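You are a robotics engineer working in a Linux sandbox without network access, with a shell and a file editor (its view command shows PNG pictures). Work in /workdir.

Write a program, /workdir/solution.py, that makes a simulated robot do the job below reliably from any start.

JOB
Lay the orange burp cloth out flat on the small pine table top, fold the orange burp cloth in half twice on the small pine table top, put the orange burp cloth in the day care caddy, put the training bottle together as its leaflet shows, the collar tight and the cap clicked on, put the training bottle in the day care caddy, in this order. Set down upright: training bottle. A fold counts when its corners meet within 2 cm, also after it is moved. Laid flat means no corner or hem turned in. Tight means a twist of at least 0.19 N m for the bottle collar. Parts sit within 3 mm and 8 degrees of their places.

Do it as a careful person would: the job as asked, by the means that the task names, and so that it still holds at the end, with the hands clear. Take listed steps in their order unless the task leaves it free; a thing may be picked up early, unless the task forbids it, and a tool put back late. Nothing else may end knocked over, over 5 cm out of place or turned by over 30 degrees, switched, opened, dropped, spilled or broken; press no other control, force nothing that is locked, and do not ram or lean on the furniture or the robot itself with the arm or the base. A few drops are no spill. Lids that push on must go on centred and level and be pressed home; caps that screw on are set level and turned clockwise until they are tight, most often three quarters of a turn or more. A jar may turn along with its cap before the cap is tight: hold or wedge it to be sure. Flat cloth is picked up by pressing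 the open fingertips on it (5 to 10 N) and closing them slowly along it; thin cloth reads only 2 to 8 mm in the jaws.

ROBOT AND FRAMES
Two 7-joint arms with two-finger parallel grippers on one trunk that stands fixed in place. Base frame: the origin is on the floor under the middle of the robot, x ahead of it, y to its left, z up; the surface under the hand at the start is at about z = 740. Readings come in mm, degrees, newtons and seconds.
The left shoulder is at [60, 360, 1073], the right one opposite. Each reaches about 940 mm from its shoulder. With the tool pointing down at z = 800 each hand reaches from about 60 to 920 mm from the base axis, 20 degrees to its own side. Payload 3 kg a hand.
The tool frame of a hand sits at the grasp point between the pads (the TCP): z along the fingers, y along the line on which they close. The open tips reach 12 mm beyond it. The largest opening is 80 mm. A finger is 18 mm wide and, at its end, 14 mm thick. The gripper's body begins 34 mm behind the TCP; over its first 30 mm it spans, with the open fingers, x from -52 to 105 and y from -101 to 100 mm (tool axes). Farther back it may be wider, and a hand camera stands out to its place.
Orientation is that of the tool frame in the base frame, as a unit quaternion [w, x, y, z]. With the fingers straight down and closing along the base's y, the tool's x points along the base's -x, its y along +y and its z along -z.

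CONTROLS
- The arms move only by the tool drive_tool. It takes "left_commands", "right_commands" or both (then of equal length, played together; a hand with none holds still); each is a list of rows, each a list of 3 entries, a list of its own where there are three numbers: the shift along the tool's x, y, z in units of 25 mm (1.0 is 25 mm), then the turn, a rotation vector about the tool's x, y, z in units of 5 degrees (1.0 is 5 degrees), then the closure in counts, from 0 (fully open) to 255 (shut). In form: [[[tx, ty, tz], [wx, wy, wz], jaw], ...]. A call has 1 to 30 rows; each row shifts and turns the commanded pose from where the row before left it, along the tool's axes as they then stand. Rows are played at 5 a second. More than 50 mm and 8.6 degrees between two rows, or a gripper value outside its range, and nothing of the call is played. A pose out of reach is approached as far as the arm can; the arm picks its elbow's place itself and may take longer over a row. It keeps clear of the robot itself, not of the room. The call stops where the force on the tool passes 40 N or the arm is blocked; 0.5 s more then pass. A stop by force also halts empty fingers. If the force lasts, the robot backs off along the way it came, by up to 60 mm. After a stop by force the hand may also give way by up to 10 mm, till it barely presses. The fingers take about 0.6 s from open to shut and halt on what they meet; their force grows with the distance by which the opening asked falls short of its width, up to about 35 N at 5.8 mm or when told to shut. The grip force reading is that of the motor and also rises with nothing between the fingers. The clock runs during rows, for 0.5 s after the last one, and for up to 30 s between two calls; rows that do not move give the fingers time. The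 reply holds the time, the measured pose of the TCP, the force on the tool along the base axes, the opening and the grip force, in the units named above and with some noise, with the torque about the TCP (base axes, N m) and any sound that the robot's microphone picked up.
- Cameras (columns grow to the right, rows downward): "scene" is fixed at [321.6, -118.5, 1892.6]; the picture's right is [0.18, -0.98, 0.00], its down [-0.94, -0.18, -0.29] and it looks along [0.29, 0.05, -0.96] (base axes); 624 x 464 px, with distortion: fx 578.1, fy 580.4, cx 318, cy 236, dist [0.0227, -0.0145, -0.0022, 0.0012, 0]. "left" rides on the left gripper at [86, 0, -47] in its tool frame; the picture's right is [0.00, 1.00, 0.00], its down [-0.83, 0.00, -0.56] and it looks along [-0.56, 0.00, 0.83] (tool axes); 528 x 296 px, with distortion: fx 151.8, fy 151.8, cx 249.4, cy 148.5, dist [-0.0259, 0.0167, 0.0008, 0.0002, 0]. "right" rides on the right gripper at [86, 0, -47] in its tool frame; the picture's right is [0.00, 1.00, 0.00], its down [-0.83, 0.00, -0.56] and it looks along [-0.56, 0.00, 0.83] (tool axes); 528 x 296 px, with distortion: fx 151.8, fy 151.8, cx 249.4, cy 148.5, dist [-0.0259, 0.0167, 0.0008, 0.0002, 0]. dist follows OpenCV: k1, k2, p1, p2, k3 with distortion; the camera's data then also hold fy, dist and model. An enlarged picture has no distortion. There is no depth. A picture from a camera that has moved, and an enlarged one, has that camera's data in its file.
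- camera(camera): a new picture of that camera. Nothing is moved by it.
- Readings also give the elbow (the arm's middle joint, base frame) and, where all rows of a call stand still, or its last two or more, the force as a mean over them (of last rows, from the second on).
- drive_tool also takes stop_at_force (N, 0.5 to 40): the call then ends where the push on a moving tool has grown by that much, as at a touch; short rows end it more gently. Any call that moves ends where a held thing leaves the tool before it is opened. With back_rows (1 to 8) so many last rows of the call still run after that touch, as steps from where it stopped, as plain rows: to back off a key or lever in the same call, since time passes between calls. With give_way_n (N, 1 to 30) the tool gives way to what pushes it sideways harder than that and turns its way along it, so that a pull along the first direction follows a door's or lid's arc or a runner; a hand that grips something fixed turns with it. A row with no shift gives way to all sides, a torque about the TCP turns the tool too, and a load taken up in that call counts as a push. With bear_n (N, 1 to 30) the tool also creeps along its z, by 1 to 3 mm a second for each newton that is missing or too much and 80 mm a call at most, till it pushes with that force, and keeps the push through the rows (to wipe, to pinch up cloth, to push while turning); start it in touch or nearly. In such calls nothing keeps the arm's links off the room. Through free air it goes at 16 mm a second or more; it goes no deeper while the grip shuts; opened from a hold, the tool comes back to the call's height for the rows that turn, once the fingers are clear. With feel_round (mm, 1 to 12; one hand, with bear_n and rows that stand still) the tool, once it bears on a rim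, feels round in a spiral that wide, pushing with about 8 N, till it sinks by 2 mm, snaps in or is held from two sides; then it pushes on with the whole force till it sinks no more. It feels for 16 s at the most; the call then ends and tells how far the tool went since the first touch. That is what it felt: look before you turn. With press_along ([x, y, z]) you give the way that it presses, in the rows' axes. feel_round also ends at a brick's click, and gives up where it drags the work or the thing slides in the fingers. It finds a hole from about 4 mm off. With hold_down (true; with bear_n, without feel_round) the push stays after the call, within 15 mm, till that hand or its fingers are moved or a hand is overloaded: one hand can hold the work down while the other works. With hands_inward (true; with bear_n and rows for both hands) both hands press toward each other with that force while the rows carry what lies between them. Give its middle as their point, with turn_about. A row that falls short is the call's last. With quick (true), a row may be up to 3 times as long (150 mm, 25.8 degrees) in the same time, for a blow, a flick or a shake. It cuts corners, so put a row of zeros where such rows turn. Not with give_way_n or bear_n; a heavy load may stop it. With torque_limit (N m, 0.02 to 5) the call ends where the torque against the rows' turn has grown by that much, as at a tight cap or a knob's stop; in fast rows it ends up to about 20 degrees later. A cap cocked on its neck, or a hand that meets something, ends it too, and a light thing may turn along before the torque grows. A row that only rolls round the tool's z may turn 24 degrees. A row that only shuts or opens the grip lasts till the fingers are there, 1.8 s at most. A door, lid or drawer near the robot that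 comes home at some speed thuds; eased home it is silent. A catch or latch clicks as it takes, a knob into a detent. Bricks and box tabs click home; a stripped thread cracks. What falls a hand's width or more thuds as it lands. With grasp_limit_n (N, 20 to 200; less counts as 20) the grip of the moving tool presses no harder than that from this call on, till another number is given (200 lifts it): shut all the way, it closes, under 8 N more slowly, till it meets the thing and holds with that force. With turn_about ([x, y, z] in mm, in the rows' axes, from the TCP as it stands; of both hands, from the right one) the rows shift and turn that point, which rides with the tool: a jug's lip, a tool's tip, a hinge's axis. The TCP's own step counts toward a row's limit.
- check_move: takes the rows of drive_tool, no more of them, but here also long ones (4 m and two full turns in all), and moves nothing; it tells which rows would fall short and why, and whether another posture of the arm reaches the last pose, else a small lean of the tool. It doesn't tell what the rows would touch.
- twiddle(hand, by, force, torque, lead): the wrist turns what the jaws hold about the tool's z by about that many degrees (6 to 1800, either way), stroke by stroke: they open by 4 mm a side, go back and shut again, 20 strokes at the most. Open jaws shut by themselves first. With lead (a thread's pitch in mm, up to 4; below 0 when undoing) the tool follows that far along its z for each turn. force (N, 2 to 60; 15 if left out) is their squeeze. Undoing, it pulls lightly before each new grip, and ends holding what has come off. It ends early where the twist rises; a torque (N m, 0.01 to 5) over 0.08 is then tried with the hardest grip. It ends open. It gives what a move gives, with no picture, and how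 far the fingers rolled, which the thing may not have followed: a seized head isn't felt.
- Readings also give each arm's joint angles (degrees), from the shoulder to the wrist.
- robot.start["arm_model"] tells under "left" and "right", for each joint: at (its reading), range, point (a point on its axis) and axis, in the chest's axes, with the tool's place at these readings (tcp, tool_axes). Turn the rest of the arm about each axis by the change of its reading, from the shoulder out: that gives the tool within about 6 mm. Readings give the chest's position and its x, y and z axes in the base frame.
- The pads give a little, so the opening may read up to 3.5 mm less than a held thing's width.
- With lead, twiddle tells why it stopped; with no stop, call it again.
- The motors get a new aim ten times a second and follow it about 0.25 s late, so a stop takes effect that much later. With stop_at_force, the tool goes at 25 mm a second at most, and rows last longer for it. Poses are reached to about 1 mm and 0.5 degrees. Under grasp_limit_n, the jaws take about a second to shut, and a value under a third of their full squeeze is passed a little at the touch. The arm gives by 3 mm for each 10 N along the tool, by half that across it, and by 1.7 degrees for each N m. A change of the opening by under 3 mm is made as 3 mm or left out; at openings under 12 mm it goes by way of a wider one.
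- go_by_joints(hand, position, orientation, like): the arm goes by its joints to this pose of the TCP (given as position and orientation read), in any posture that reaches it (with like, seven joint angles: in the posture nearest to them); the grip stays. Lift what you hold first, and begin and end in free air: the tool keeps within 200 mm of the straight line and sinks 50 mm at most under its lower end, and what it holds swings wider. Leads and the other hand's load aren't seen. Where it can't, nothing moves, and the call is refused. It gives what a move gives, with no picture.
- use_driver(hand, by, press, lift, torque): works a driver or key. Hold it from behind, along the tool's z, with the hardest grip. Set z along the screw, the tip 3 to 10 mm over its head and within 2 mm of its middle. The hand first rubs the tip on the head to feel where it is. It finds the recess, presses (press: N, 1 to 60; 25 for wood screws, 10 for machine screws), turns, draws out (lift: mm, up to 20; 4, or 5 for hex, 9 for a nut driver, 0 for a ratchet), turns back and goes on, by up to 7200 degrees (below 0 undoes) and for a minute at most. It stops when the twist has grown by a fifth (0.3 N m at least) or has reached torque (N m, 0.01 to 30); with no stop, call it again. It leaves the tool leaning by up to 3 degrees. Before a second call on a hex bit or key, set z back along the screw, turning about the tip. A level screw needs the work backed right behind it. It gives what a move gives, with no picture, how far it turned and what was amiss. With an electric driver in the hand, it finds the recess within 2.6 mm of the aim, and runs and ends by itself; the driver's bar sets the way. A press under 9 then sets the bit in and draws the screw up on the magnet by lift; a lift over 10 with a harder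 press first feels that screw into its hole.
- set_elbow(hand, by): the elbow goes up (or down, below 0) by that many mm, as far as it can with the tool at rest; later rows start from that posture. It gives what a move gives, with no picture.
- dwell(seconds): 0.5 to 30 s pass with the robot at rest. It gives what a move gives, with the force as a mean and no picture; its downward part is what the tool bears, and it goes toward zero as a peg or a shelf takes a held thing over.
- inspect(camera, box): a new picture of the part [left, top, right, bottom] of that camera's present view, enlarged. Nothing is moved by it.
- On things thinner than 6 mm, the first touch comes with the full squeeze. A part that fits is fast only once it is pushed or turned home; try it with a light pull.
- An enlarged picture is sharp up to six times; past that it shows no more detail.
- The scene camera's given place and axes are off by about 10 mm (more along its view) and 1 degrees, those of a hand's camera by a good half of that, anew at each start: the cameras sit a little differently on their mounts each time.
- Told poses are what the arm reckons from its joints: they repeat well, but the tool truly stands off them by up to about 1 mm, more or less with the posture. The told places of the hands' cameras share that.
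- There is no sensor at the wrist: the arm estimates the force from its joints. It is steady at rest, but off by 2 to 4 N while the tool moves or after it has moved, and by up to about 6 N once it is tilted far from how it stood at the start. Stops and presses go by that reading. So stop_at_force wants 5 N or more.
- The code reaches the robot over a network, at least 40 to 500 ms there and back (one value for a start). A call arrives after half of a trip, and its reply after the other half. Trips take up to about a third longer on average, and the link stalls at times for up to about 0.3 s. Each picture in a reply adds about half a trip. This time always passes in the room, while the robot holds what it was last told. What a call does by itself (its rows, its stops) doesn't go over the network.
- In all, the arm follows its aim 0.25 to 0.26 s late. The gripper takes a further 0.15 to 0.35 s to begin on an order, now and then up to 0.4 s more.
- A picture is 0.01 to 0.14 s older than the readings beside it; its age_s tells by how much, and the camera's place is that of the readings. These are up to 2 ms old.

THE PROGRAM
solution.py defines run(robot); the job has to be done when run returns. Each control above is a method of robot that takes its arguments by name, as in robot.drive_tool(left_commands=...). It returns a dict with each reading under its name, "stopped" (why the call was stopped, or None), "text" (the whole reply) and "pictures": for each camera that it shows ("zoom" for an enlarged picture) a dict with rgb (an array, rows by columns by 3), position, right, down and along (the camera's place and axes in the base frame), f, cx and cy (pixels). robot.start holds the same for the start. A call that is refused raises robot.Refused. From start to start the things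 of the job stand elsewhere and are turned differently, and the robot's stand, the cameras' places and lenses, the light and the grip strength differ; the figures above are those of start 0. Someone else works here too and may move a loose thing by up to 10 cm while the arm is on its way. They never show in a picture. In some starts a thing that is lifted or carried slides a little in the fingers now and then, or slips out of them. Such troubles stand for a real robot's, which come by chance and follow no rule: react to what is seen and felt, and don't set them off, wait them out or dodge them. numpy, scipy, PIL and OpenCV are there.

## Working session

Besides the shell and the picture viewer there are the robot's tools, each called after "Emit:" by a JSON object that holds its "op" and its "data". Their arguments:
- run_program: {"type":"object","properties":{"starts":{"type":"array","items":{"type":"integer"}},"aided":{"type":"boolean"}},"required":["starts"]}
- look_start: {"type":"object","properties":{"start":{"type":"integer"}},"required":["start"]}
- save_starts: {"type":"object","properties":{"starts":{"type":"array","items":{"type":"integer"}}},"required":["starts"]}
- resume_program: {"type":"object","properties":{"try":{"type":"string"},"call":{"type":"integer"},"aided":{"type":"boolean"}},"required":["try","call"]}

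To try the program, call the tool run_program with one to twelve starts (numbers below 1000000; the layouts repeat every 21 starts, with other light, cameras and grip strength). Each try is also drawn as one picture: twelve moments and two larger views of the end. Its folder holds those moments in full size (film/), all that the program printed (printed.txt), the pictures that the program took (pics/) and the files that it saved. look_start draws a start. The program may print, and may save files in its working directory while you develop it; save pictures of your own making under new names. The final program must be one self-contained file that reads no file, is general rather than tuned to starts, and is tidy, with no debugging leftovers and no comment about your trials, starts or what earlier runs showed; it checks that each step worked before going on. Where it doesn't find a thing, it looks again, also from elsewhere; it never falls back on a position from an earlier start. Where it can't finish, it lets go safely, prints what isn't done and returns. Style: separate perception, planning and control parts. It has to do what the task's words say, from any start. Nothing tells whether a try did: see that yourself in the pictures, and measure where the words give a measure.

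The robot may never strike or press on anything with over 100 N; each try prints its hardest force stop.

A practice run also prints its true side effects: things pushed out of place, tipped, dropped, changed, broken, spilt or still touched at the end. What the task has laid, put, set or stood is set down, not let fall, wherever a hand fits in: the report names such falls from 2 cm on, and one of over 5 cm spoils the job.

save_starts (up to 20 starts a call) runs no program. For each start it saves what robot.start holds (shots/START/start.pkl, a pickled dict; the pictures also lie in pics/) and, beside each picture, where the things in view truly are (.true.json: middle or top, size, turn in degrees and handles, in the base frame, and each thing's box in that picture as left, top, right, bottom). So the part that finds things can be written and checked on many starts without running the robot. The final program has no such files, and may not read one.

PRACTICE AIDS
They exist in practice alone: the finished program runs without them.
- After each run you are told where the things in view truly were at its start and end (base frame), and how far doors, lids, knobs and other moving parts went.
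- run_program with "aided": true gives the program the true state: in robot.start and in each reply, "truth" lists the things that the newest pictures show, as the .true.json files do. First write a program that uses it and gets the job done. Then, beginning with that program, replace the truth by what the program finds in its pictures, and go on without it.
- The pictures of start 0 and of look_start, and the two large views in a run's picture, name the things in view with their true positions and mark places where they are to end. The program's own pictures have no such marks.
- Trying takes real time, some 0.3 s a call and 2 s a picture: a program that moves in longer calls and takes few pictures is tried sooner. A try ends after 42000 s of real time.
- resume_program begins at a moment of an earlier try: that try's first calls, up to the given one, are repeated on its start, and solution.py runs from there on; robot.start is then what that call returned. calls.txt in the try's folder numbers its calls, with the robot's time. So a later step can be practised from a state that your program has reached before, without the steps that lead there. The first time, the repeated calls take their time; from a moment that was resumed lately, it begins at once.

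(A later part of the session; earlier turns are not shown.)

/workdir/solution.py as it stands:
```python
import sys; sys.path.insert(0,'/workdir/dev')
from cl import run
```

```bash
cd /workdir; cat src/60_station.py src/90_run.py
```

```text
# ======================================================================================
# The job: looking around and moving about
# ======================================================================================

class Station:
    """The robot at its table, with what it knows of the scene."""

    def __init__(self, robot):
        self.arms = Arms(robot)
        self.eyes = Eyes(robot, self.arms)
        self.scene = None
        self.load = {LEFT: None, RIGHT: None}

    def travel(self, hand, goal, opening=None):
        """Takes a hand to goal past everything on the table; slowly if it carries a part."""
        load, start = self.load[hand], self.arms.pose(hand)
        step = 14.0 if load else 40.0
        boxes = hand_boxes(max(self.arms.opening(hand), opening or 0.0), load)
        route = []
        if load and start[2] < TABLE_Z + GRIPS[load].height + 2 * CARRY_HEIGHT:
            route = plan_low_carry(self.scene, hand, start, goal, boxes, load)
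        route += plan_route(self.scene, hand, [start, *route][-1], goal, boxes, [load])
        if opening is not None:
            self.arms.asked_opening[hand] = opening
        for waypoint in route[:-1]:
            if not self.arms.is_at({hand: waypoint}, 3.0):
                if hand == RIGHT:
                    self.arms.straighten(RIGHT)
                self.arms.move(hand, waypoint, step=step)
        if hand == RIGHT:
            self.arms.straighten(RIGHT)
        self.arms.move(hand, goal, step=step)

    def rest(self, *hands):
        for hand in hands:
            if np.linalg.norm(self.arms.pose(hand) - REST[hand]) > 10:
                self.travel(hand, REST[hand])
                self.arms.straighten(hand)

    def look_down(self, hand, camera_xy, distance, yaw, tilt, *window):
        self.travel(hand, plan_lookout(hand, camera_xy, distance, yaw, tilt), FULL_OPENING)
        return self.eyes.look(hand, *window)

    def calibrate(self):
        """Learns both hand cameras; returns the views taken for that."""
        hands, pictures = {LEFT: 210.0, RIGHT: -190.0}, {LEFT: [], RIGHT: []}
        self.arms.move_together({hand: pose(self.arms.pose(hand), SAFE_Z) for hand in hands})
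        for yaw, tilt in ((0, 22), (-55, 22), (0, 0), (55, 22)):
            self.arms.move_together({hand: camera_over([470.0, y, TABLE_Z], 390.0, yaw, tilt)
                                     for hand, y in hands.items()}, rest=1)
            for hand in hands:
                pictures[hand].append(self.eyes.picture(hand))
        return [view for hand in hands for view in self.eyes.calibrate(hand, pictures[hand])]

    def survey(self):
        views = self.calibrate()
        self.arms.move(LEFT, REST[LEFT])
        table = self.search("table", find_table, views, [(540, -100), (400, 0)], 390.0, 15.0)
        x, y = max(table.low[0] + 130, 440.0), table.centre[1]
        leaflet = self.search("leaflet", lambda seen: find_leaflet(seen[-1:], table), [],
                              [(x, y), (x + 60, y + 60), (x, y - 80)], 390.0, 0.0)
        self.scene = Scene(table, Box(table.centre, np.zeros(2)), leaflet, {})
        self.locate_caddy()
        self.rest(RIGHT)
        self.locate_parts(PARTS)

    def search(self, name, finder, views, lookouts, distance, tilt):
        """Runs finder on the views at hand, then with more that the right hand takes from high up."""
        for lookout in [None] * bool(views) + lookouts:
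            if lookout is not None:
                self.arms.try_move({RIGHT: [camera_over([*lookout, TABLE_Z], distance, 0.0, tilt)]}, rest=1)
                views = views + [self.eyes.look(RIGHT)]
            found = finder(views)
            if found is not None:
                return found
        raise Trouble(f"the {name} was not found")

    def locate_caddy(self):
        table = self.scene.table
        for along, across in ((200, 170), (140, 260), (260, 240)):
            view = self.look_down(RIGHT, np.maximum(table.low + [along, across], [480, -420]), 390.0, 0.0, 22.0)
            caddy = find_caddy([view], table)
            if caddy is not None:
                self.scene.caddy = caddy
                return
        raise Trouble("the caddy was not found")

    def look_into_caddy(self):
        """The cloth as it lies in the caddy."""
        caddy = self.scene.caddy
        for along in (0.3, 0.0, 0.5):
            view = self.look_down(RIGHT, caddy.point(along, 0), 300.0, 90.0, 22.0, caddy.centre, CADDY_SIZE / 2 + 10)
            cloth = find_cloth(view, caddy.centre, CADDY_SIZE / 2 + 10, {}, CADDY_FLOOR_Z + 6)
            if cloth is not None and caddy.distance(cloth.outline).max() < 0:
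                return cloth
        raise Trouble("the cloth does not lie in the caddy")

    def look_across(self, lookouts, distance, half, target=None):
        """Views from over the lookouts, each by the hand on that side, of a target or of what lies under them."""
        views = []
        for lookout in lookouts:
            hand = hand_for(lookout)
            self.rest(OTHER[hand])
            views.append(self.look_down(hand, lookout, distance, REST[hand][3], 20.0,
                                        lookout if target is None else target, half, (TABLE_Z, TABLE_Z + 30)))
        self.rest(RIGHT)
        return views

    def scan_table(self, *first):
        """Views from any lookouts that are to come first, then of the table's left part from other sides each time."""
        offsets = (((170, -170), (340, -170)), ((120, -20), (400, -40)), ((150, -450), (300, -450)))
        for lookouts in (*first, *(self.scene.table.corners[3] + offsets)):
            yield self.look_across(lookouts, 400.0, np.array([280, 240]))

    def locate_parts(self, parts):
        """Finds upright parts on the table."""
        missing = list(parts)
        for views in self.scan_table():
            missing = [part for part in missing if not self.note_part(views, part, *self.scene.parts_area, 0.3)]
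            if not missing:
                return
        raise Trouble(f"the {missing[0].name} was not found standing on the table")

    def find_fallen(self, part):
        """Looks for a part that is not where it was and notes its place; returns how it lies, or None if it stands."""
        marks = [(BELLY, TABLE_Z), (CAP, SEAT_Z[CAP])] if part is WHOLE else [(part, TABLE_Z)]
        table, lost_at = self.scene.table, self.scene.places[part]
        grid = Grid(*((table.low, table.high) if part is WHOLE else self.scene.parts_area), 4.0)
        allowed = partial(self.scene.could_stand, part)
        preference = allowed(grid.xy) * 500 / (500 + np.linalg.norm(grid.xy - lost_at, axis=2))
        for overview in self.scan_table([lost_at]):
            for _ in range(2):
                near, strength = find_patch(overview, marks[-1][0].colour, grid, preference)
                if strength < 0.1:
                    break
                lookouts = near + [(0, 0), (140 if near[0] < 480 else -140, 0), (-20, 90)]
                views = self.look_across(lookouts, 330.0, 35 + 0.8 * part.height, near)
                if self.note_part(views, part, near - 60, near + 61, 0.65):
                    return None
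                lie, match = find_lie(views, part, marks, near, allowed)
                if match > 0.2 and (lie.tilt > 5 or lie.foot[2] > TABLE_Z + 10):
                    self.scene.places[part] = lie.on_axis(part.height / 2)[:2]
                    return lie
                if self.note_part(views, part, near - 60, near + 61, 0.3):
                    return None
                preference[np.linalg.norm(grid.xy - near, axis=2) < 50] = 0
        raise Trouble(f"the {part.name} was not found on the table")

    def note_part(self, views, part, low, high, least):
        """Notes where a part stands if the views show it well enough between these corners; returns whether they do."""
        scene, marks = self.scene, self.scene.marks(part)
        place, score = find_upright(views, marks, low, high, allowed=partial(scene.could_stand, part))
        against_white = part is BOTTLE and place[1] > scene.table.high[1] - 50
        if score < (0.6 * least if against_white or marks[0][0] is not part else least):
            return False
        scene.places[part] = place
        if scene.ring_z(part):
            scene.handles = find_handles(views, place, scene.ring_z(part))
        return True

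    def sight(self, hand, part):
        """Looks at a part's place from where the hand is; returns whether it stands there, and notes just where."""
        place = self.scene.places[part]
        view = self.eyes.look(hand, place, 62.0, (TABLE_Z, TABLE_Z + part.height))
        return self.note_part([view], part, place - 20, place + 21, 0.3)

    def touch_down(self, hand, lowest, force=5.0, step=1.5):
        """Lowers a hand till it touches something or its TCP is at lowest; returns whether it touched."""
        goal = at_height(self.arms.pose(hand), lowest)
        return self.arms.try_move({hand: [goal]}, step=step, stop_at_force=force) is not None

    def lift(self, hands, by, step=30.0):
        """Takes the push off slowly, then goes straight up."""
        poses = {hand: self.arms.pose(hand) for hand in hands}
        self.arms.try_move({hand: [shifted(p, dz=10)] for hand, p in poses.items()}, step=5.0)
        self.arms.try_move({hand: [shifted(p, dz=by)] for hand, p in poses.items()}, step=step)

    def lift_to(self, hand, z):
        self.lift([hand], max(10.0, z - self.arms.pose(hand)[2]))

    def let_go(self):
        """Sets down whatever the hands hold and takes them clear."""
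        for hand in (LEFT, RIGHT):
            with suppress(Trouble):
                if self.arms.asked_opening[hand] == 0 and self.arms.opening(hand) > 0.6:
                    self.touch_down(hand, TABLE_Z + TIP + 5, force=6.0, step=5.0)
                    self.arms.set_opening([hand], min(self.arms.opening(hand) + 20, FULL_OPENING))
            with suppress(Trouble):
                self.load[hand] = None
                self.lift_to(hand, 980.0)
                if self.scene:
                    self.rest(hand)


# ======================================================================================
# The job
# ======================================================================================

STEPS = ("lay the cloth out flat", "fold the cloth in half twice", "put the cloth in the caddy",
         "put the bottle together", "put the bottle in the caddy")


def do_job(station, done):
    """Does the steps in their order and adds each one to done once it has been seen to have worked."""
    station.survey()
    cloth, bottle = ClothWork(station), BottleWork(station)
    bottle.clear_cloth_zone()
    for step, action in zip(STEPS, (cloth.lay_flat, cloth.fold, cloth.pack, bottle.assemble, bottle.pack)):
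        action()
        done.append(step)
    station.rest(LEFT, RIGHT)


def run(robot):
    station, done = Station(robot), []
    try:
        do_job(station, done)
    except (Trouble, robot.Refused) as trouble:
        with suppress(robot.Refused):
            station.let_go()
        print(f"Stopped: {trouble}.")
    left = [step for step in STEPS if step not in done]
    print("Not done: " + "; ".join(left) + "." if left else "The job is done.")
```

```bash
cd /workdir; cat src/80_bottle.py
```

```text
# ======================================================================================
# The job: the bottle
# ======================================================================================

RELEASE_Z = {BAND: 782.5, RING: 817.5, VENT: 828.0, NIPPLE: 842.0, COLLAR: 830.0, CAP: 848.0}
FEELING_Z = {BAND: 815.0, RING: 833.0, VENT: 852.0, NIPPLE: 864.0, COLLAR: 858.0, CAP: 872.0}
WIDTH_WITHOUT = {BAND: 61.5, RING: 48.0, VENT: 8.0, NIPPLE: 8.0, COLLAR: 39.0, CAP: 28.0}
NECK_Z, TIGHT_Z, HEADROOM = 844.5, 855.7, 26.0


class BottleWork:
    """Moves the bottle's parts with the left hand, puts them together, and packs the bottle with the right."""

    def __init__(self, station):
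        self.station, self.arms, self.eyes, self.scene = station, station.arms, station.eyes, station.scene

    # ---------------------------------------------------------------- taking and leaving parts

    def handles_on(self, part):
        return self.scene.handles if self.scene.ring_z(part) else None

    def hover_over(self, hand, part, pitches):
        """Brings the open hand over a part, looks again till the part is where it was thought; returns the grasp."""
        scene = self.scene
        for _ in range(5):
            place, handles = scene.places[part], scene.handles
            plan = plan_grasp(scene, hand, part, place, self.arms.pose(hand)[3], pitches, self.handles_on(part))
            grasp, room = plan or (None, 0.0)
            if pitches is not PITCHES and room < 5:
                self.shift(part, plan_bench if part is WHOLE else plan_parking)
                continue
            if room < 1:
                self.make_room(part)
                continue
            self.station.rest(OTHER[hand])
            self.station.travel(hand, shifted(grasp, dz=100), GRIPS[part].opening)
            if not self.station.sight(hand, part):
                self.find_again(part)
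            elif np.linalg.norm(scene.places[part] - place) < 8 and abs(wrap(scene.handles - handles, 0, 180)) < 12:
                return pose(scene.places[part], grasp[2], grasp[3], grasp[4:])
        raise Trouble(f"the {part.name} could not be pinned down")

    def take(self, hand, part, pitches=PITCHES):
        """Picks a part off the table; returns the pose in which it was gripped."""
        grip = GRIPS[part]
        for _ in range(3):
            grasp = self.hover_over(hand, part, pitches)
            above = max(TABLE_Z + part.height + TIP + 4 - grasp[2], 10.0)
            self.arms.move(hand, shifted(grasp, dz=above), step=25.0, tolerance=1.5)
            self.station.touch_down(hand, grasp[2], force=9.0, step=5.0)
            if self.arms.pose(hand)[2] < grasp[2] + 2.5:
                self.arms.set_opening([hand], 0.0, rows=3, grasp_limit_n=20)
                if abs(self.arms.opening(hand) - grip.width) < 4:
                    self.station.load[hand] = part
                    self.arms.move(hand, shifted(grasp, dz=CARRY_HEIGHT), step=7.0)
                    return grasp
            self.arms.set_opening([hand], grip.opening)
            self.station.lift([hand], 100)
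        raise Trouble(f"the {part.name} could not be gripped")

    def offset_in_hand(self, view, part):
        """How far the held part seems to sit from its place between the fingers; raises Dropped if it is gone."""
        here, grip = self.arms.pose(LEFT), GRIPS[part]
        seen, score = find_upright([view], [(part, here[2] - grip.height)], here[:2] - 24, here[:2] + 25, WHOLE_PICTURE)
        if self.arms.opening(LEFT) < 0.6 * grip.width:
            raise Dropped(f"the {part.name} slipped out of the hand")
        return np.linalg.norm(seen - here[:2]) if score > 0.1 else np.inf

    def set_down(self, part, place, pitch, handles):
        """Stands the held part on the table; handles is the bearing of the ring's handles less the hand's yaw."""
        plan = plan_grasp(self.scene, LEFT, part, place, self.arms.pose(LEFT)[3], [pitch])
        if plan is None:
            raise Trouble(f"there is no way to set the {part.name} down")
        self.station.travel(LEFT, at_height(plan[0], max(self.arms.pose(LEFT)[2], plan[0][2] + CARRY_HEIGHT)))
        self.station.touch_down(LEFT, plan[0][2] + 0.3, force=6.0, step=2.5)
        if part is RING:
            self.scene.handles = plan[0][3] + handles
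        self.leave(LEFT, part)

    def leave(self, hand, part):
        """Opens a hand, notes the part as being there, and takes the hand up."""
        self.station.load[hand] = None
        self.scene.places[part] = self.arms.pose(hand)[:2]
        self.arms.set_opening([hand], GRIPS[part].opening)
        self.station.lift([hand], 105)

    def stand_up(self, part, lie):
        """Takes a fallen part across its axis and lets it down on its foot; returns whether there was room for that."""
        arms, hand, opening = self.arms, hand_for(lie.foot), FALLEN_GRIPS[part].opening
        self.station.rest(OTHER[hand])
        for way in islice(plan_standing_up(self.scene, hand, part, lie), 8):
            self.station.travel(hand, way[0], opening)
            arms.straighten(hand)
            if arms.can_follow(hand, track_along(way, 60.0, 10.0)):
                break
        else:
            return False
        (_, approach, grip, *rolling, release, _), before = way, dict(arms.readings)
        arms.move(hand, approach, step=25.0)
        arms.try_move({hand: [grip]}, step=5.0, stop_at_force=9.0)
        if arms.is_at({hand: grip}, 4.0):
            arms.set_opening([hand], 0.0, rows=3, grasp_limit_n=20)
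        if 0.8 * GRIPS[part].width < arms.opening(hand) < opening - 5:
            with suppress(Dropped):
                arms.try_move({hand: [*rolling, shifted(release, dz=12)]}, step=15.0, turn=6.0)
                self.station.touch_down(hand, release[2], force=6.0, step=2.5)
        arms.set_opening([hand], opening, rows=3)
        self.scene.places[part] = arms.pose(hand)[:2]
        away = backed_off(arms.pose(hand), 70.0)
        arms.try_move({hand: [away, shifted(away, dz=50), pose(away, CROSSING_Z, away[3])]}, step=15.0)
        if arms.readings[hand + "_joint angles"][5] < 0:
            arms.take_posture(hand, before, before[hand + "_joint angles"])
        return True

    def bring_into_open(self, part, lie):
        """Takes a fallen part from above and leaves it, still lying, where there is room around it."""
        scene, station, hand = self.scene, self.station, hand_for(lie.foot)
        lengthways = lie.toward if part in (BOTTLE, WHOLE) else None
        plan = plan_grasp(scene, hand, part, scene.places[part], REST[hand][3], PITCHES, lengthways, ANY_GRIP)
        if plan is None or plan[1] < 1:
            raise Trouble(f"the fallen {part.name} cannot be reached")
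        grasp, place = plan[0], plan_bench(scene, part)
        station.travel(hand, shifted(grasp, dz=100), FULL_OPENING)
        station.touch_down(hand, grasp[2], force=6.0, step=5.0)
        with suppress(Dropped):
            self.arms.set_opening([hand], 0.0, rows=3, grasp_limit_n=20)
            station.load[hand] = part
            station.lift([hand], CARRY_HEIGHT)
            station.travel(hand, pose(place, grasp[2] + CARRY_HEIGHT, middle_yaw(hand, place)))
            station.touch_down(hand, grasp[2], force=6.0, step=2.5)
        self.leave(hand, part)

    def is_beside_bottle(self, part):
        return part in PARTS[1:] and np.linalg.norm(self.scene.places[part] - self.scene.places[BOTTLE]) < 120

    def make_room(self, part):
        """Slides the bottle by its neck away from a part that cannot be reached beside it."""
        if not self.is_beside_bottle(part):
            raise Trouble(f"the {part.name} cannot be reached")
        self.station.rest(RIGHT)
        neck = self.reach_around_bottle(NECK_Z)
        with suppress(Dropped):
            self.arms.set_opening([LEFT], 0.0, rows=3, grasp_limit_n=20)
            self.arms.try_move({LEFT: [pose(plan_room(self.scene, part), neck[2] + 1, neck[3])]}, step=6.0)
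        self.leave(LEFT, BOTTLE)
        self.look_from_above(neck[3])

    def find_again(self, part):
        """Finds a part that is not where it was, and stands it up if it has fallen over."""
        for _ in range(7):
            self.station.rest(LEFT, RIGHT)
            lie = self.station.find_fallen(part)
            if lie is None:
                return
            if self.stand_up(part, lie):
                continue
            if self.is_beside_bottle(part):
                self.make_room(part)
            else:
                self.bring_into_open(part, lie)
        raise Trouble(f"the {part.name} could not be stood up")

    def shift(self, part, choose_place):
        """Moves a part to the place that choose_place gives, and sees that it stands there."""
        for _ in range(5):
            try:
                grasp = self.take(LEFT, part)
                pitch = grasp[4:] @ heading(grasp[3])
                self.set_down(part, choose_place(self.scene, part), pitch, self.scene.handles - grasp[3])
                if self.station.sight(LEFT, part):
                    return
            except Dropped:
                self.leave(LEFT, part)
            self.find_again(part)
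        raise Trouble(f"the {part.name} could not be moved")

    def clear_cloth_zone(self):
        for part in sorted(PARTS, key=lambda p: -p.height):
            if cloth_zone_gap(self.scene, part, self.scene.places[part]) < 0:
                self.shift(part, plan_parking)
        self.station.rest(LEFT)

    # ---------------------------------------------------------------- putting the bottle together

    @property
    def bench_yaw(self):
        return middle_yaw(LEFT, self.scene.places[BOTTLE])

    def look_at_bottle(self):
        """Notes where the bottle stands under the hand; returns the view, or None if it is not there."""
        place = self.scene.places[BOTTLE]
        view = self.eyes.look(LEFT, place, 45.0, (TABLE_Z, self.arms.pose(LEFT)[2] + 10))
        return view if self.station.note_part([view], BOTTLE, place - 20, place + 21, 0.3) else None

    def bring_over_bottle(self, part, yaw):
        """Carries the held part over the bottle; returns the pose there, or None if either of them has moved."""
        z = self.scene.stack_top + HEADROOM + GRIPS[part].height
        for _ in range(3):
            place = self.scene.places[BOTTLE]
            self.station.travel(LEFT, pose(place, z, yaw))
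            view = self.look_at_bottle()
            if view is None or self.offset_in_hand(view, part) > 2.5:
                return None
            if np.linalg.norm(self.scene.places[BOTTLE] - place) < 6:
                return pose(self.scene.places[BOTTLE], z, yaw)
        return None

    def lower_onto_bottle(self, part, over):
        """Lowers the held part to its seat, trying a little aside where it catches; returns whether it got there."""
        z, start_z = RELEASE_Z[part] + GRIPS[part].height, over[2] - HEADROOM + 6
        for radius, angle in [(0.0, 0.0), *product((1.2, 2.2), (0, 180, 60, 240, 120, 300))]:
            start = pose(over[:2] + radius * heading(angle), start_z, over[3])
            self.arms.move(LEFT, start, step=8.0, tolerance=1.0)
            caught = part is RING and self.arms.follow({LEFT: plan_circling(start)}, stop_at_force=7.0)
            if not caught and not self.station.touch_down(LEFT, z + 6, force=7.0, step=4.0):
                self.station.touch_down(LEFT, z, force=6.0, step=1.5)
            if self.arms.pose(LEFT)[2] < z + 2.5:
                return True
            self.arms.try_move({LEFT: [shifted(self.arms.pose(LEFT), dz=5)]}, step=5.0)
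            start_z = self.arms.pose(LEFT)[2]
        return False

    def look_from_above(self, yaw):
        """Looks at the bottle with the empty hand over it, and for it if it has been moved."""
        for _ in range(3):
            self.station.travel(LEFT, pose(self.scene.places[BOTTLE], self.scene.stack_top + 70, yaw))
            view = self.look_at_bottle()
            if view is not None:
                return view
            self.station.locate_parts([BOTTLE])
        raise Trouble("the bottle was not found")

    def sits_right(self, part):
        """Whether a part that was let go sits on the bottle's axis at the height of its seat."""
        view = self.look_from_above(self.bench_yaw)
        axis = self.scene.places[BOTTLE]
        seen, score = find_upright([view], [(part, SEAT_Z[part])], axis - 12, axis + 13)
        return score > 0.2 and np.linalg.norm(seen - axis) < 3.0

    def put_aside(self, part, place, handles):
        self.station.lift_to(LEFT, self.scene.stack_top + HEADROOM + GRIPS[part].height)
        self.set_down(part, place, 0.0, handles)

    def reach_around_bottle(self, z, turn=0.0):
        """Lowers the open fingers on either side of the bottle, clear of its handles; returns the hand's pose."""
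        yaw = self.scene.handles if RING in self.scene.fitted else self.bench_yaw + turn
        self.arms.asked_opening[LEFT] = FULL_OPENING
        self.look_from_above(wrap(yaw, self.bench_yaw, 180.0))
        self.station.touch_down(LEFT, z, force=6.0, step=5.0)
        return self.arms.pose(LEFT)

    def take_back(self, part, turn):
        """Feels for a part on the bottle and returns it to the table; tells whether there was anything to feel."""
        middle = self.reach_around_bottle(FEELING_Z[part], turn)
        with suppress(Dropped):
            for aside in np.outer((0, 12, -12), heading(middle[3])):
                self.arms.set_opening([LEFT], FULL_OPENING)
                self.arms.try_move({LEFT: [shifted(middle, *aside)]}, step=5.0)
                self.arms.set_opening([LEFT], WIDTH_WITHOUT[part] - 1.5, rows=3, grasp_limit_n=20)
                if self.arms.opening(LEFT) > WIDTH_WITHOUT[part]:
                    self.arms.set_opening([LEFT], 0.0)
                    self.station.load[LEFT] = part
                    self.put_aside(part, plan_parking(self.scene, part), 0.0)
                    return True
        self.leave(LEFT, part)
        return False

    def recover(self, part):
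        """Deals with a part that slipped on its way to the bottle; returns whether it has fallen into its seat."""
        self.leave(LEFT, part)
        for turn in (0.0, 50.0, -50.0):
            if np.linalg.norm(self.scene.places[part] - self.scene.places[BOTTLE]) > 40:
                break
            if part is BAND and self.sits_right(part):
                return True
            if not self.take_back(part, turn):
                break
            self.look_from_above(self.bench_yaw)
        self.find_again(part)
        return False

    def put_on_seat(self, part):
        """Takes a part from the table and leaves it on the bottle, or else where it stood; returns whether it is on."""
        grip = GRIPS[part]
        grasp = self.take(LEFT, part, [0])
        handles = self.scene.handles - grasp[3]
        over = self.bring_over_bottle(part, self.bench_yaw + (150.0 if part is COLLAR else 0.0))
        if over is None or not self.lower_onto_bottle(part, over):
            self.put_aside(part, self.scene.places[part], handles)
            return False
        if part is COLLAR:
            self.arms.hold([LEFT], 3, bear_n=10)
            self.roll(300.0, 12.0, bear_n=10)
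            self.arms.hold([LEFT], 2, bear_n=3)
        self.arms.set_opening([LEFT], grip.width + (7 if part is COLLAR else 16))
        self.station.load[LEFT] = None
        self.station.lift_to(LEFT, max(self.scene.stack_top, SEAT_Z[part] + part.height) + 30)
        return True

    def restore_under(self, part):
        """After a failed try with a part, puts back the loose part under it if that has come off the bottle."""
        scene, under = self.scene, PARTS[PARTS.index(part) - 1]
        if under not in (VENT, NIPPLE):
            self.look_from_above(self.bench_yaw)
        elif not self.sits_right(under):
            scene.fitted, both_at = scene.fitted[:-1], scene.places[part]
            elsewhere = plan_parking(replace(scene, places={**scene.places, under: both_at}), part)
            self.shift(part, lambda *_: elsewhere)
            scene.places[under] = both_at
            self.find_again(under)
            self.restore_under(under)
            self.fit(under)

    def fit(self, part):
        """Puts a part on the bottle, makes it fast, and sees that it sits right."""
        for _ in range(5):
            try:
                if self.put_on_seat(part):
                    break
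            except Dropped:
                if self.recover(part):
                    break
            self.restore_under(part)
        else:
            raise Trouble(f"the {part.name} could not be put on the bottle")
        del self.scene.places[part]
        self.scene.fitted += (part,)
        if part is COLLAR:
            self.screw_collar_tight()
        if part is CAP:
            self.press_cap_home()
        if not self.sits_right(part):
            raise Trouble(f"the {part.name} does not sit right on the bottle")

    def roll(self, degrees, per_row, **options):
        """Turns the left hand clockwise, seen from above; returns why it stopped, or None."""
        rows = int(np.ceil(degrees / per_row))
        return self.arms.drive({LEFT: [((0, 0, 0), (0, 0, degrees / rows), 0.0)] * rows}, **options)

    def screw_collar_tight(self):
        """Twists the collar by its boss under a 30 N press till the bottle turns along, which takes about 0.35 N m."""
        yaw = self.bench_yaw + 75.0
        self.look_from_above(yaw)
        for _ in range(8):
            place, handles = self.scene.places[BOTTLE], self.scene.handles
            self.arms.asked_opening[LEFT] = 50.0
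            self.arms.move(LEFT, pose(place, 884.0, yaw), step=20.0, tolerance=1.5)
            self.station.touch_down(LEFT, TIGHT_Z + 7, force=7.0, step=5.0)
            self.arms.hold([LEFT], 3, bear_n=6)
            self.arms.set_opening([LEFT], 0.0, rows=2, grasp_limit_n=200)
            self.arms.hold([LEFT], 5, bear_n=30)
            stopped = self.roll(140.0, 5.0, bear_n=30, torque_limit=1.0)
            pressed, z = self.arms.readings["left_force"][2] > 24 and not stopped, self.arms.pose(LEFT)[2]
            self.arms.hold([LEFT], 3, bear_n=4)
            self.arms.set_opening([LEFT], 54.0)
            self.station.lift([LEFT], 40.0)
            self.look_from_above(yaw)
            if pressed and wrap(handles - self.scene.handles, 70.0, 180.0) > 25:
                if z > TIGHT_Z + 2.6:
                    raise Trouble("the collar has jammed on its thread")
                return
        raise Trouble("the collar did not come tight")

    def press_cap_home(self):
        """Presses on the cap with the shut fingertips till it clicks."""
        home = SEAT_Z[CAP] + CAP.height + TIP
        self.arms.set_opening([LEFT], 0.0)
        self.arms.move(LEFT, pose(self.scene.places[BOTTLE], home + 14, self.arms.pose(LEFT)[3]), step=8.0)
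        for force in (8, 18, 30, 30):
            self.arms.hold([LEFT], 5, bear_n=force)
        clicked = self.arms.pose(LEFT)[2] < home + 2
        self.station.lift([LEFT], 50)
        if not clicked:
            raise Trouble("the cap did not click on")

    def assemble(self):
        self.station.rest(RIGHT)
        self.shift(BOTTLE, plan_bench)
        for part in PARTS[1:]:
            self.fit(part)
        self.scene.places[WHOLE] = self.scene.places.pop(BOTTLE)

    # ---------------------------------------------------------------- packing it

    def carry_to_caddy(self, release):
        """Stands the bottle in the caddy, or beside it if it slides in the fingers or its place is not free."""
        arms, station = self.arms, self.station
        beside = shifted(release, dy=self.scene.caddy.high[1] + 90 - release[1], dz=TABLE_Z - CADDY_FLOOR_Z)
        over_rim = release[2] + CADDY_RIM_Z - CADDY_FLOOR_Z + HEADROOM
        self.take(RIGHT, WHOLE, [release[4]])
        width = arms.opening(RIGHT)
        station.travel(RIGHT, shifted(beside, dz=CARRY_HEIGHT))
        arms.move(RIGHT, at_height(beside, over_rim), step=14.0)
        arms.straighten(RIGHT, twist=8.0)
        for goal in (release, beside) if abs(arms.opening(RIGHT) - width) < 1.5 else (beside,):
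            arms.try_move({RIGHT: [at_height(p, over_rim) for p in (arms.pose(RIGHT), goal)]}, step=14.0)
            if not station.touch_down(RIGHT, goal[2] + 8, force=6.0, step=5.0):
                station.touch_down(RIGHT, goal[2] - 4)
            if arms.pose(RIGHT)[2] < goal[2] + HEADROOM:
                return self.leave(RIGHT, WHOLE)
        raise Trouble("the bottle could not be set down")

    def pack(self):
        """Lifts the finished bottle by the foot of its cap and stands it in the caddy, before the cloth."""
        for _ in range(5):
            self.station.rest(LEFT)
            self.station.locate_caddy()
            try:
                self.carry_to_caddy(plan_standing_in(self.scene.caddy, self.station.look_into_caddy()))
                if self.station.sight(RIGHT, WHOLE) and self.scene.caddy.distance(self.scene.places[WHOLE]) < -25:
                    return
            except Dropped:
                self.leave(RIGHT, WHOLE)
                self.find_again(WHOLE)
        raise Trouble("the bottle could not be stood in the caddy")
```

```bash
cd /workdir; ls runs | tail -20; ls runs/161_start278/pics | tail -40; cat dev/use.sh; cat dev/q.py; ls dev
```

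```text
153_start263
154_start252
155_start263
156_start263
156_start264
156_start265
156_start266
156_start267
156_start269
156_start274
156_start275
156_start276
156_start277
156_start278
156_start279
157_start265
158_start265
159_start265
160_start265
161_start278
257_zoom.json
257_zoom.png
261_zoom.json
261_zoom.png
266_right.json
266_right.png
272_right.json
272_right.png
289_zoom.json
289_zoom.png
292_zoom.json
292_zoom.png
296_right.json
296_right.png
307_zoom.json
307_zoom.png
310_zoom.json
310_zoom.png
323_right.json
323_right.png
333_zoom.json
333_zoom.png
336_zoom.json
336_zoom.png
349_right.json
349_right.png
358_zoom.json
358_zoom.png
361_zoom.json
361_zoom.png
364_right.json
364_right.png
376_zoom.json
376_zoom.png
380_right.json
380_right.png
#!/bin/bash
# use.sh NAME: point solution.py at a dev module; use.sh final: build the self-contained file
if [ "$1" = final ]; then cat /workdir/src/*.py > /workdir/solution.py; else printf "import sys; sys.path.insert(0,'/workdir/dev')\nfrom $1 import run\n" > /workdir/solution.py; fi
import sys,json
a=sys.argv[1:]; json.dump([dict(run=a[i],tag=a[i+1],do=a[i+2]) for i in range(0,len(a),3)],open('/workdir/dev/queue.json','w'))
__pycache__
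asm.py
bench.py
bl.sh
cl.py
cl.sh
clothonly.py
clothx.py
collect.py
devlib.py
e1.py
e2.py
e3.py
e4.py
e5.py
e6.py
ed.py
edge.py
elbow.py
emu.py
f1rel.py
f1stat.py
f2.py
folds.sh
fs.py
fs2.py
last.sh
layouts.py
lib0.py
low.py
mont.py
paths.txt
pic_at.py
plot.py
q.py
queue.json
quiet.txt
results.txt
sheet.py
show.sh
slip.py
sp.sh
st.sh
t_arm.py
t_cal.py
t_cloth.py
t_col.py
t_edge.py
t_hem.py
t_hem2.py
t_hem3.py
t_lie.py
t_look.py
t_near.py
t_over.py
t_pad.py
t_plan.py
t_prof.py
t_prof2.py
t_scene.py
t_top.py
t_true.py
t_up.py
t_w.py
top.py
use.sh
wall.py
whole.py
wrap.py
x1.py
x2.py
```

View /workdir/view/a.png

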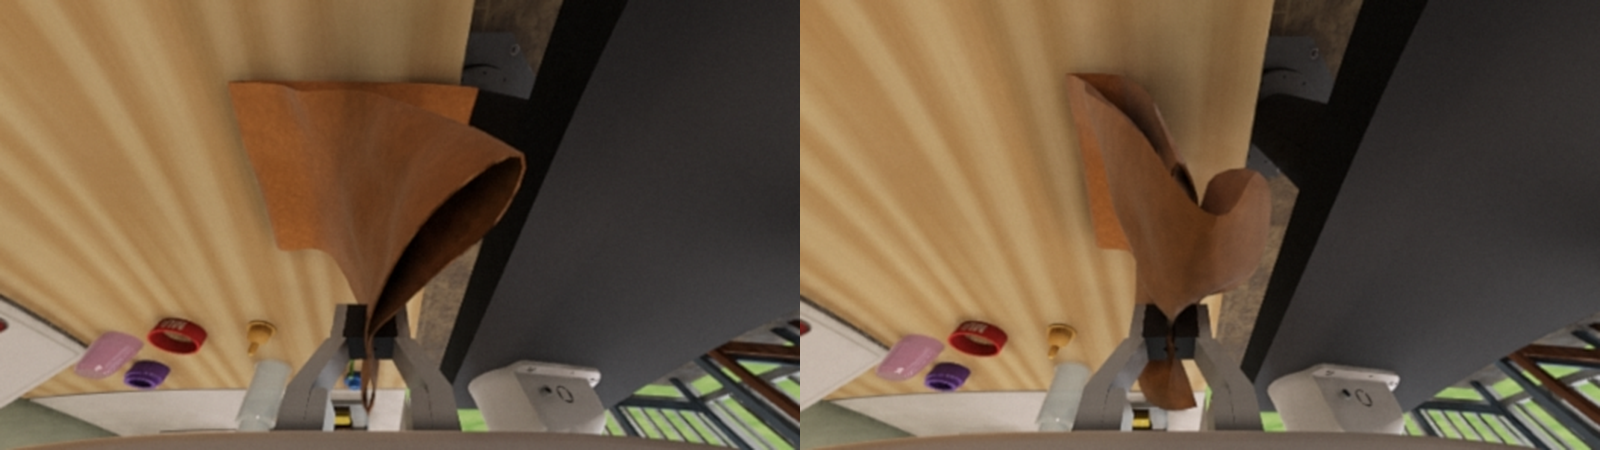

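```bash
cd /workdir; cat dev/ed.py dev/cl.py dev/whole.py dev/devlib.py; cat runs/161_start278/printed.txt | tail -40; grep -n "" runs/161_start278/calls.txt | sed -n '318,352p' | cut -c1-200
```

```text
import re
def sub(f,a,b):
    f='/workdir/src/'+f if not f.startswith('/') else f
    s=open(f).read(); assert s.count(a)==1,(f,a[:60],s.count(a)); open(f,'w').write(s.replace(a,b))
def fn(f,name,new):
    """replace a whole def (method or function) by new text"""
    f='/workdir/src/'+f; L=open(f).read().split('\n')
    idx=[i for i,l in enumerate(L) if re.match(r'\s*def %s\('%name,l)]; assert len(idx)==1,(f,name,idx)
    i=idx[0]; ind=len(L[i])-len(L[i].lstrip()); j=i+1
    while j<len(L) and (not L[j].strip() or len(L[j])-len(L[j].lstrip())>ind): j+=1
    while not L[j-1].strip(): j-=1
    if not new.strip():
        while j<len(L)-1 and not L[j].strip(): j+=1
        L[i:j]=[]
    else: L[i:j]=new.strip('\n').split('\n')
    open(f,'w').write('\n'.join(L))
"""resume experiments on the cloth"""
from wrap import *
import wrap
from PIL import Image
def run(robot):
    q=pop(); st=resume(robot,q['run'],q['tag']); c=ClothWork(st); R=wrap.R; a=st.arms; P=[]
    def pic(cam='right',box=(130,110,400,296)):
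        P.append(Image.fromarray(R.inspect(camera=cam,box=list(box))['pictures']['zoom']['rgb'])); res(len(P),a.pose(RIGHT)[:3],a.opening(RIGHT),a.readings['right_grasp_force'],cloth_truth())
    def sc(hf=130):
        snap(None,hf); P.append(Image.fromarray(R.last['pictures']['zoom']['rgb']))
    try: exec(q['do'],dict(globals(),st=st,c=c,a=a,R=R,pic=pic,sc=sc,P=P))
    finally:
        if P:
            W=Image.new('RGB',(1800,340*((len(P)+2)//3)))
            for i,im in enumerate(P): im.thumbnail((600,338)); W.paste(im,(i%3*600,i//3*340))
            W.save('/workdir/view/%s.png'%q['run'][-3:])
from wrap import *
import wrap
def keeping(cls,name,tag):
    fn=getattr(cls,name)
    def w(s,*a,**k):
        r=fn(s,*a,**k); keep(s.station,tag if not a else a[0].name.split()[-1]); return r
    setattr(cls,name,w)
def hooks():
    for c,n,t in((BottleWork,'clear_cloth_zone','cleared'),(ClothWork,'lay_flat','flat'),(ClothWork,'fold_once','fold1'),(ClothWork,'fold_again','fold2'),(ClothWork,'pack','packed'),(BottleWork,'fit',''),(BottleWork,'assemble','assembled')): keeping(c,n,t)
def run(robot):
    R=setup(robot); hooks(); K.run(R)
"""dev helpers: build the sources into a module, logging proxy"""
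import glob,types,sys,pickle,os,builtins,time,json
import numpy as np
np.set_printoptions(precision=1,suppress=True,linewidth=220)
def source(): return ''.join(open(f).read() for f in sorted(glob.glob('/workdir/src/*.py')))
def build(src=None):
    src=src or source()
    m=types.ModuleType('core'); sys.modules['core']=m
    import linecache; linecache.cache['core.py']=(len(src),None,src.splitlines(True),'core.py')
    exec(compile(src,'core.py','exec'),m.__dict__); return m
class Proxy:
    def __init__(s,robot):
        s.r=robot; s.start=robot.start; s.Refused=robot.Refused; s.truth={}; s.n=0; s.last=robot.start; s.note(robot.start); s.f=open('calls.log','a'); s.g=open('moves.pk','ab')
    def note(s,r):
        for t in r.get('truth') or []: s.truth[t['name']]=t
    def __getattr__(s,name):
        fn=getattr(s.r,name)
        def call(**k):
            r=fn(**k); s.n+=1; s.note(r)
            if name!='check_move': s.last=r
            if name in('drive_tool','go_by_joints'): pickle.dump((s.n,name,k,{a:b for a,b in r.items() if a not in('pictures','truth')}),s.g); s.g.flush()
            hs=[h for h in('left','right') if (h+'_commands' in k or k.get('hand')==h) and h+'_position' in r]
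            extra=[l[:130] for l in r['text'].split('\n') if not l.startswith(('left_','right_','time','chest','stops so far'))] if name in('drive_tool','go_by_joints') else ''
            print(s.n,r.get('time'),name,{a:b for a,b in k.items() if not a.endswith(('commands','position','orientation','like'))} or '',*[f"{h[0]}[{len(k.get(h+'_commands',[]))}] {r[h+'_position']} F{r[h+'_force']} Tz{r[h+'_ft_torque'][2]} w{r[h+'_width']} g{r[h+'_grasp_force']} E{[int(v) for v in r[h+'_elbow']]}"+(" J%s"%[round(v) for v in r[h+'_joint angles']] if h=='right' else '') for h in hs],extra or '',file=s.f,flush=True)
            return r
        return call
  File "/workdir/dev/cl.py", line 11, in run
    try: exec(q['do'],dict(globals(),st=st,c=c,a=a,R=R,pic=pic,sc=sc,P=P))
         ~~~~^^^^^^^^^^^^^^^^^^^^^^^^^^^^^^^^^^^^^^^^^^^^^^^^^^^^^^^^^^^^^
  File "<string>", line 1, in <module>
  File "/workdir/dev/wrap.py", line 24, in w
    try: r=fn(*a,**k)
           ~~^^^^^^^^
  File "core.py", line 1696, in pack
    way = plan_laying_in(self.scene.caddy, self.lift_by_hems())
                                           ~~~~~~~~~~~~~~~~~^^
  File "/workdir/dev/wrap.py", line 24, in w
    try: r=fn(*a,**k)
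           ~~^^^^^^^^
  File "core.py", line 1680, in lift_by_hems
    held, overhang = self.scoop_at_edge(turn, STACK_OVERHANG + more, 3, -52.0)
                     ~~~~~~~~~~~~~~~~~~^^^^^^^^^^^^^^^^^^^^^^^^^^^^^^^^^^^^^^^
  File "core.py", line 1652, in scoop_at_edge
    overhang = self.turn_to_edge(turn, wanted)
  File "/workdir/dev/wrap.py", line 24, in w
    try: r=fn(*a,**k)
           ~~^^^^^^^^
  File "core.py", line 1615, in turn_to_edge
    self.look(Box(goal, np.sort(box.size)[::-1]), 90.0, 280.0)
    ~~~~~~~~~^^^^^^^^^^^^^^^^^^^^^^^^^^^^^^^^^^^^^^^^^^^^^^^^^
  File "core.py", line 1486, in look
    view = self.station.look_down(RIGHT, expected.centre, distance, yaw, 22.0, expected.centre, half)
  File "core.py", line 1307, in look_down
    self.travel(hand, plan_lookout(hand, camera_xy, distance, yaw, tilt), FULL_OPENING)
    ~~~~~~~~~~~^^^^^^^^^^^^^^^^^^^^^^^^^^^^^^^^^^^^^^^^^^^^^^^^^^^^^^^^^^^^^^^^^^^^^^^^
  File "core.py", line 1295, in travel
    self.arms.move(hand, waypoint, step=step)
    ~~~~~~~~~~~~~~^^^^^^^^^^^^^^^^^^^^^^^^^^^
  File "core.py", line 207, in move
    self.move_together({hand: goal}, step, **options)
    ~~~~~~~~~~~~~~~~~~^^^^^^^^^^^^^^^^^^^^^^^^^^^^^^^
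  File "core.py", line 204, in move_together
    raise Trouble(f"a hand did not get where it was sent ({stopped or 'out of reach'})")
core.Trouble: a hand did not get where it was sent (out of reach)
318:318 541.0 s drive_tool
319:319 541.3 s camera
320:320 542.8 s drive_tool
321:321 544.2 s drive_tool
322:322 546.7 s drive_tool
323:323 547.9 s drive_tool
324:324 549.5 s drive_tool
325:325 550.7 s drive_tool
326:326 552.4 s drive_tool
327:327 553.8 s drive_tool
328:328 557.6 s drive_tool
329:329 558.7 s drive_tool
330:330 559.0 s inspect
331:331 562.8 s drive_tool
332:332 564.1 s go_by_joints
333:333 565.5 s drive_tool
334:334 565.8 s camera
335:335 567.4 s drive_tool
336:336 569.0 s drive_tool
337:337 571.7 s drive_tool
338:338 572.9 s drive_tool
339:339 576.1 s drive_tool
340:340 581.3 s drive_tool
341:341 584.7 s drive_tool
342:342 585.8 s drive_tool
343:343 587.5 s drive_tool
344:344 588.9 s drive_tool
345:345 595.7 s go_by_joints
346:346 597.3 s drive_tool
347:347 598.4 s drive_tool
348:348 599.3 s drive_tool
```

```bash
cd /workdir; cat dev/wrap.py; cat runs/161_start278/steps.log | cut -c1-260 | head -40; cat runs/161_start278/pics/323_right.json; ls runs/161_start278 runs/156_start278
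```

```text
"""dev wrapper: logging, truth checks, step selection"""
from devlib import *
import cv2,traceback
K=build(); globals().update({k:v for k,v in K.__dict__.items() if not k.startswith('__')})
NM=dict(zip(PARTS,['training bottle','name band','handle ring','air vent','bottle nipple','bottle collar','travel cap']))
R=None
def fmt(a):
    if isinstance(a,np.ndarray) and a.size>24: return '.'
    if isinstance(a,np.ndarray): return np.array2string(a,precision=1,suppress_small=True).replace('\n','')
    if isinstance(a,(float,np.floating)): return '%.2f'%a
    if isinstance(a,(tuple,list)): return '('+' '.join(map(fmt,a))+')'
    if isinstance(a,Part): return a.name
    if isinstance(a,Lie): return 'Lie%s t%d b%d'%(fmt(a.foot),a.tilt,a.toward)
    if isinstance(a,Box): return 'Box%s%s%.1f'%(fmt(a.centre),fmt(a.size),a.yaw)
    if isinstance(a,Cloth): return '%.3f %s %s'%(a.area/CLOTH_SIZE.prod(),fmt(a.box),str(a.corners.round().astype(int).tolist()).replace(' ',''))
    if isinstance(a,(str,int,bool,np.bool_)) or a is None: return str(a)
    return '.'
def log(*a):
    t=' '.join(x for x in map(fmt,a) if x not in('.','(.)','(. .)')); print('#',t,file=R.f,flush=True); print(R.n,t,file=open('steps.log','a'))
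def trace(owner,name,after=None,enter=False):
    fn=getattr(owner,name)
    def w(*a,**k):
        if enter: log('>',name,*a)
        try: r=fn(*a,**k)
        except Trouble as e: log('!',name,*a,str(e)); raise
        log(name,*a,'->',r,*([after(r,*a,**k)] if after else [])); return r
    setattr(owner,name,w)
def true_part(p):
    t=R.truth.get(NM[p]); return t and (np.array(t['centre'][:2]),t['foot_top_z'][0],t['tilt'])
def part_err(r,views,m,*_,**k):
    t=true_part(m[0][0]); return t and ('err',r[0]-t[0],'tz',t[1],'tilt',t[2])
def cloth_truth(*a):
    t=R.truth.get('orange burp cloth')
    if not t: return ''
    C=np.array(t['own_corners']); d=lambda i,j:int(round(np.linalg.norm(C[i]-C[j])))
    return 'TRUE %s top %d %s gaps %s'%(str(C.round().astype(int).tolist()).replace(' ',''),t['top_z'],t['lies_open'],[d(0,1),d(3,2)]+[max(d(i,j) for i in range(4) for j in range(i))])
def setup(robot):
    global R
    R=Proxy(robot)
    trace(K,'find_upright',part_err); trace(K,'find_handles',lambda *a:(R.truth.get('handle ring',{}).get('yaw'),R.truth.get('bottle collar',{}).get('foot_top_z')))
    fc=Arms.can_follow
    def cf(s,h,t): r=fc(s,h,t); log('can_follow',h,len(t),r); return r
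    Arms.can_follow=cf
    for n in('find_table','find_caddy','find_leaflet','plan_parking','plan_bench','plan_low_carry','find_hem','find_halves'): trace(K,n)
    trace(K,'find_patch'); trace(K,'find_lie',lambda r,v,p,*a:('mid',r[0].on_axis(p.height/2),'true',str({k:v for k,v in R.truth.get(NM.get(p,'training bottle'),{}).items() if k in('centre','tilt')})))
    trace(K,'find_cloth',cloth_truth); trace(K,'find_front_edge',lambda *a:('true',R.truth['small pine table top']['top'][0]-360.))
    for c in (BottleWork,getattr(K,'ClothWork',None)):
        for n in list(vars(c)) if c else []:
            if not n.startswith('_') and callable(getattr(c,n)) and n not in('look_at_bottle','handles_on','look','check_fold','lies_flat','slide','measure_overhang','scoop_at_edge','fold'): trace(c,n)
    trace(Station,'let_go',enter=True)
    return R
def keep(st,tag):
    pickle.dump(dict(cal=st.eyes.calibration,scene=st.scene.__dict__|{'places':{p.name:v for p,v in st.scene.places.items()},'fitted':[p.name for p in st.scene.fitted],**{k:getattr(st.scene,k).__dict__ for k in('table','caddy','leaflet')}},asked=st.arms.asked_opening,n=R.n),open(f'state_{tag}.pk','wb')); log('KEEP',tag,R.n)
def restore(st,f):
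    d=pickle.load(open(f,'rb')); s=d['scene']; st.eyes.calibration=d['cal']; st.arms.asked_opening=d['asked']
    s.pop('stack_top',0); s.setdefault('cloth_on_table',any(t in f for t in('cleared','flat','fold'))); st.scene=Scene(**{**s,'fitted':tuple(p for p in PARTS if p.name in s.get('fitted',())),'places':{p:s['places'][p.name] for p in (*PARTS,WHOLE) if p.name in s['places']},**{k:Box(**s[k]) for k in('table','caddy','leaflet')}})
def pop():
    q=json.load(open('/workdir/dev/queue.json')); json.dump(q[1:],open('/workdir/dev/queue.json','w')); return q[0]
def res(*a):
    print(os.path.basename(os.getcwd())[:3],*[fmt(x) if not isinstance(x,(dict,)) else x for x in a],file=open('/workdir/dev/results.txt','a'))
def resume(robot,run,tag):
    st=Station(setup(robot)); restore(st,f'/workdir/runs/{run}/state_{tag}.pk'); st.arms.readings.update(R.dwell(seconds=0.5)); return st
SC=[]
def snap(P=None,hf=200):
    """zoomed scene picture about P; returns the true corners"""
    if not SC: SC.append(R.camera(camera='scene')['pictures']['scene'])
    s=SC[0]; P=np.array(R.truth['orange burp cloth']['centre'] if P is None else P,float)-s['position']; d=P@s['along']
    u,v=s['cx']+s['f']*(P@s['right'])/d,s['cy']+s['f']*(P@s['down'])/d; h=s['f']*hf/d
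    R.inspect(camera='scene',box=[int(max(0,u-h*1.34)),int(max(0,v-h)),int(min(624,u+h*1.34)),int(min(464,v+h))])
    return np.array(R.truth['orange burp cloth']['own_corners'])
def ints(a): return str(np.round(a).astype(int).tolist()).replace(' ','')
4 find_cloth [520. -60.] [138. 113.] -> 0.266 Box[520.7 -60.4][199.  146.2]1.0 [[425,-134],[614,-124],[618,10],[425,10]] TRUE [[599,-126,741],[603,-123,741],[614,-120,743],[616,-124,742]] top 758 0.28 gaps [5, 5, 17]
9 find_caddy Box[609.8 -82.2][720. 935.]0.0 -> Box[ 468.3 -398.2][340. 210.]-0.1
17 press 78.00 -> True
30 find_cloth [332.3 -60. ] [144.5 118.1] -> 0.267 Box[331.4 -59.7][200.7 145.7]4.6 [[239,-135],[433,-123],[424,19],[238,0]] TRUE [[252,2,741],[247,-1,741],[237,-6,741],[235,-1,737]] top 758 0.27 gaps [6, 7, 18]
33 find_front_edge Box[609.8 -82.2][720. 935.]0.0 -59.75 -> 249.95 (true 250.00)
33 find_hem [309.9 -59.7] 180.00 100.00 -> 72.60
39 press 78.00 -> True
47 find_cloth [327. -60.] [145.3 117.9] -> 0.266 Box[327.5 -62. ][200.2 145.3]-0.9 [[229,-127],[422,-135],[428,7],[240,7]] TRUE [[255,8,741],[250,6,741],[239,3,741],[238,7,737]] top 758 0.26 gaps [5, 6, 17]
50 find_front_edge Box[609.9 -82.2][720. 935.]0.0 -62.00 -> 250.02 (true 250.00)
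50 find_hem [310. -62.] 180.00 100.00 -> 76.20
50 turn_to_edge 180.00 17.00 -> 16.20
53 can_follow right 8 False
55 can_follow right 8 False
57 can_follow right 8 True
60 scoop 250.02 -44.87 -> [252.  -44.9 745. ]
62 shows_cloth [274.  -22.9] -> True
71 find_cloth [327.5 -62. ] [146.2 119.2] -> 0.242 Box[319.8 -61.8][183.3 144.4]1.2 [[239,-129],[408,-131],[407,10],[231,3]] TRUE [[241,8,739],[237,6,736],[222,3,720],[222,7,718]] top 755 0.25 gaps [5, 4, 28]
74 find_front_edge Box[610.  -82.2][720. 935.]0.0 -61.82 -> 249.73 (true 250.00)
74 find_hem [309.7 -61.8] 180.00 100.00 -> 81.30
74 turn_to_edge 0.00 22.00 -> 21.30
77 can_follow right 8 False
79 can_follow right 8 False
81 can_follow right 8 True
84 scoop 249.73 -49.16 -> [251.7 -49.2 745. ]
86 shows_cloth [273.7 -27.2] -> True
95 find_cloth [319.8 -61.8] [138.2 119.1] -> 0.206 Box[304.8 -68.3][161.  144.1]-1.4 [[246,-136],[380,-142],[383,0],[229,2]] TRUE [[245,6,742],[228,1,733],[218,5,714],[216,8,709]] top 758 0.23 gaps [20, 6, 44]
98 find_front_edge Box[609.7 -82.2][720. 935.]0.0 -68.34 -> 249.97 (true 250.00)
98 find_hem [310.  -68.3] 180.00 100.00 -> 79.70
104 press 78.00 -> True
112 find_cloth [298.5 -60. ] [125.5 117. ] -> 0.174 Box[303.9 -61. ][129.9 146. ]-1.1 [[244,-131],[363,-135],[369,8],[242,3]] TRUE [[242,8,699],[249,9,696],[232,2,670],[234,6,665]] top 756 0.19 gaps [8, 7, 35]
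119 press 78.00 -> True
130 ! turn_to_edge 0.00 26.00 a hand did not get where it was sent (out of reach)
130 ! lift_by_hems a hand did not get where it was sent (out of reach)
130 ! pack a hand did not get where it was sent (out of reach)
{"position": [311.9, -130.6, 922.1], "right": [-1.0, 0.0033, 0.0011], "down": [0.0033, 0.8249, 0.5653], "along": [0.0009, 0.5653, -0.8249], "f": 151.8, "cx": 249.4, "cy": 148.5, "fy": 151.8, "dist": [-0.0259, 0.0167, 0.0008, 0.0002, 0], "model": "radial", "age_s": 0.041}runs/156_start278:
calls.log
calls.txt
film
film.png
moves.pk
pics
printed.txt
solution.py
state_cleared.pk
state_flat.pk
state_fold1.pk
state_fold2.pk
steps.log

runs/161_start278:
calls.log
calls.txt
film
film.png
moves.pk
pics
printed.txt
solution.py
steps.log
```

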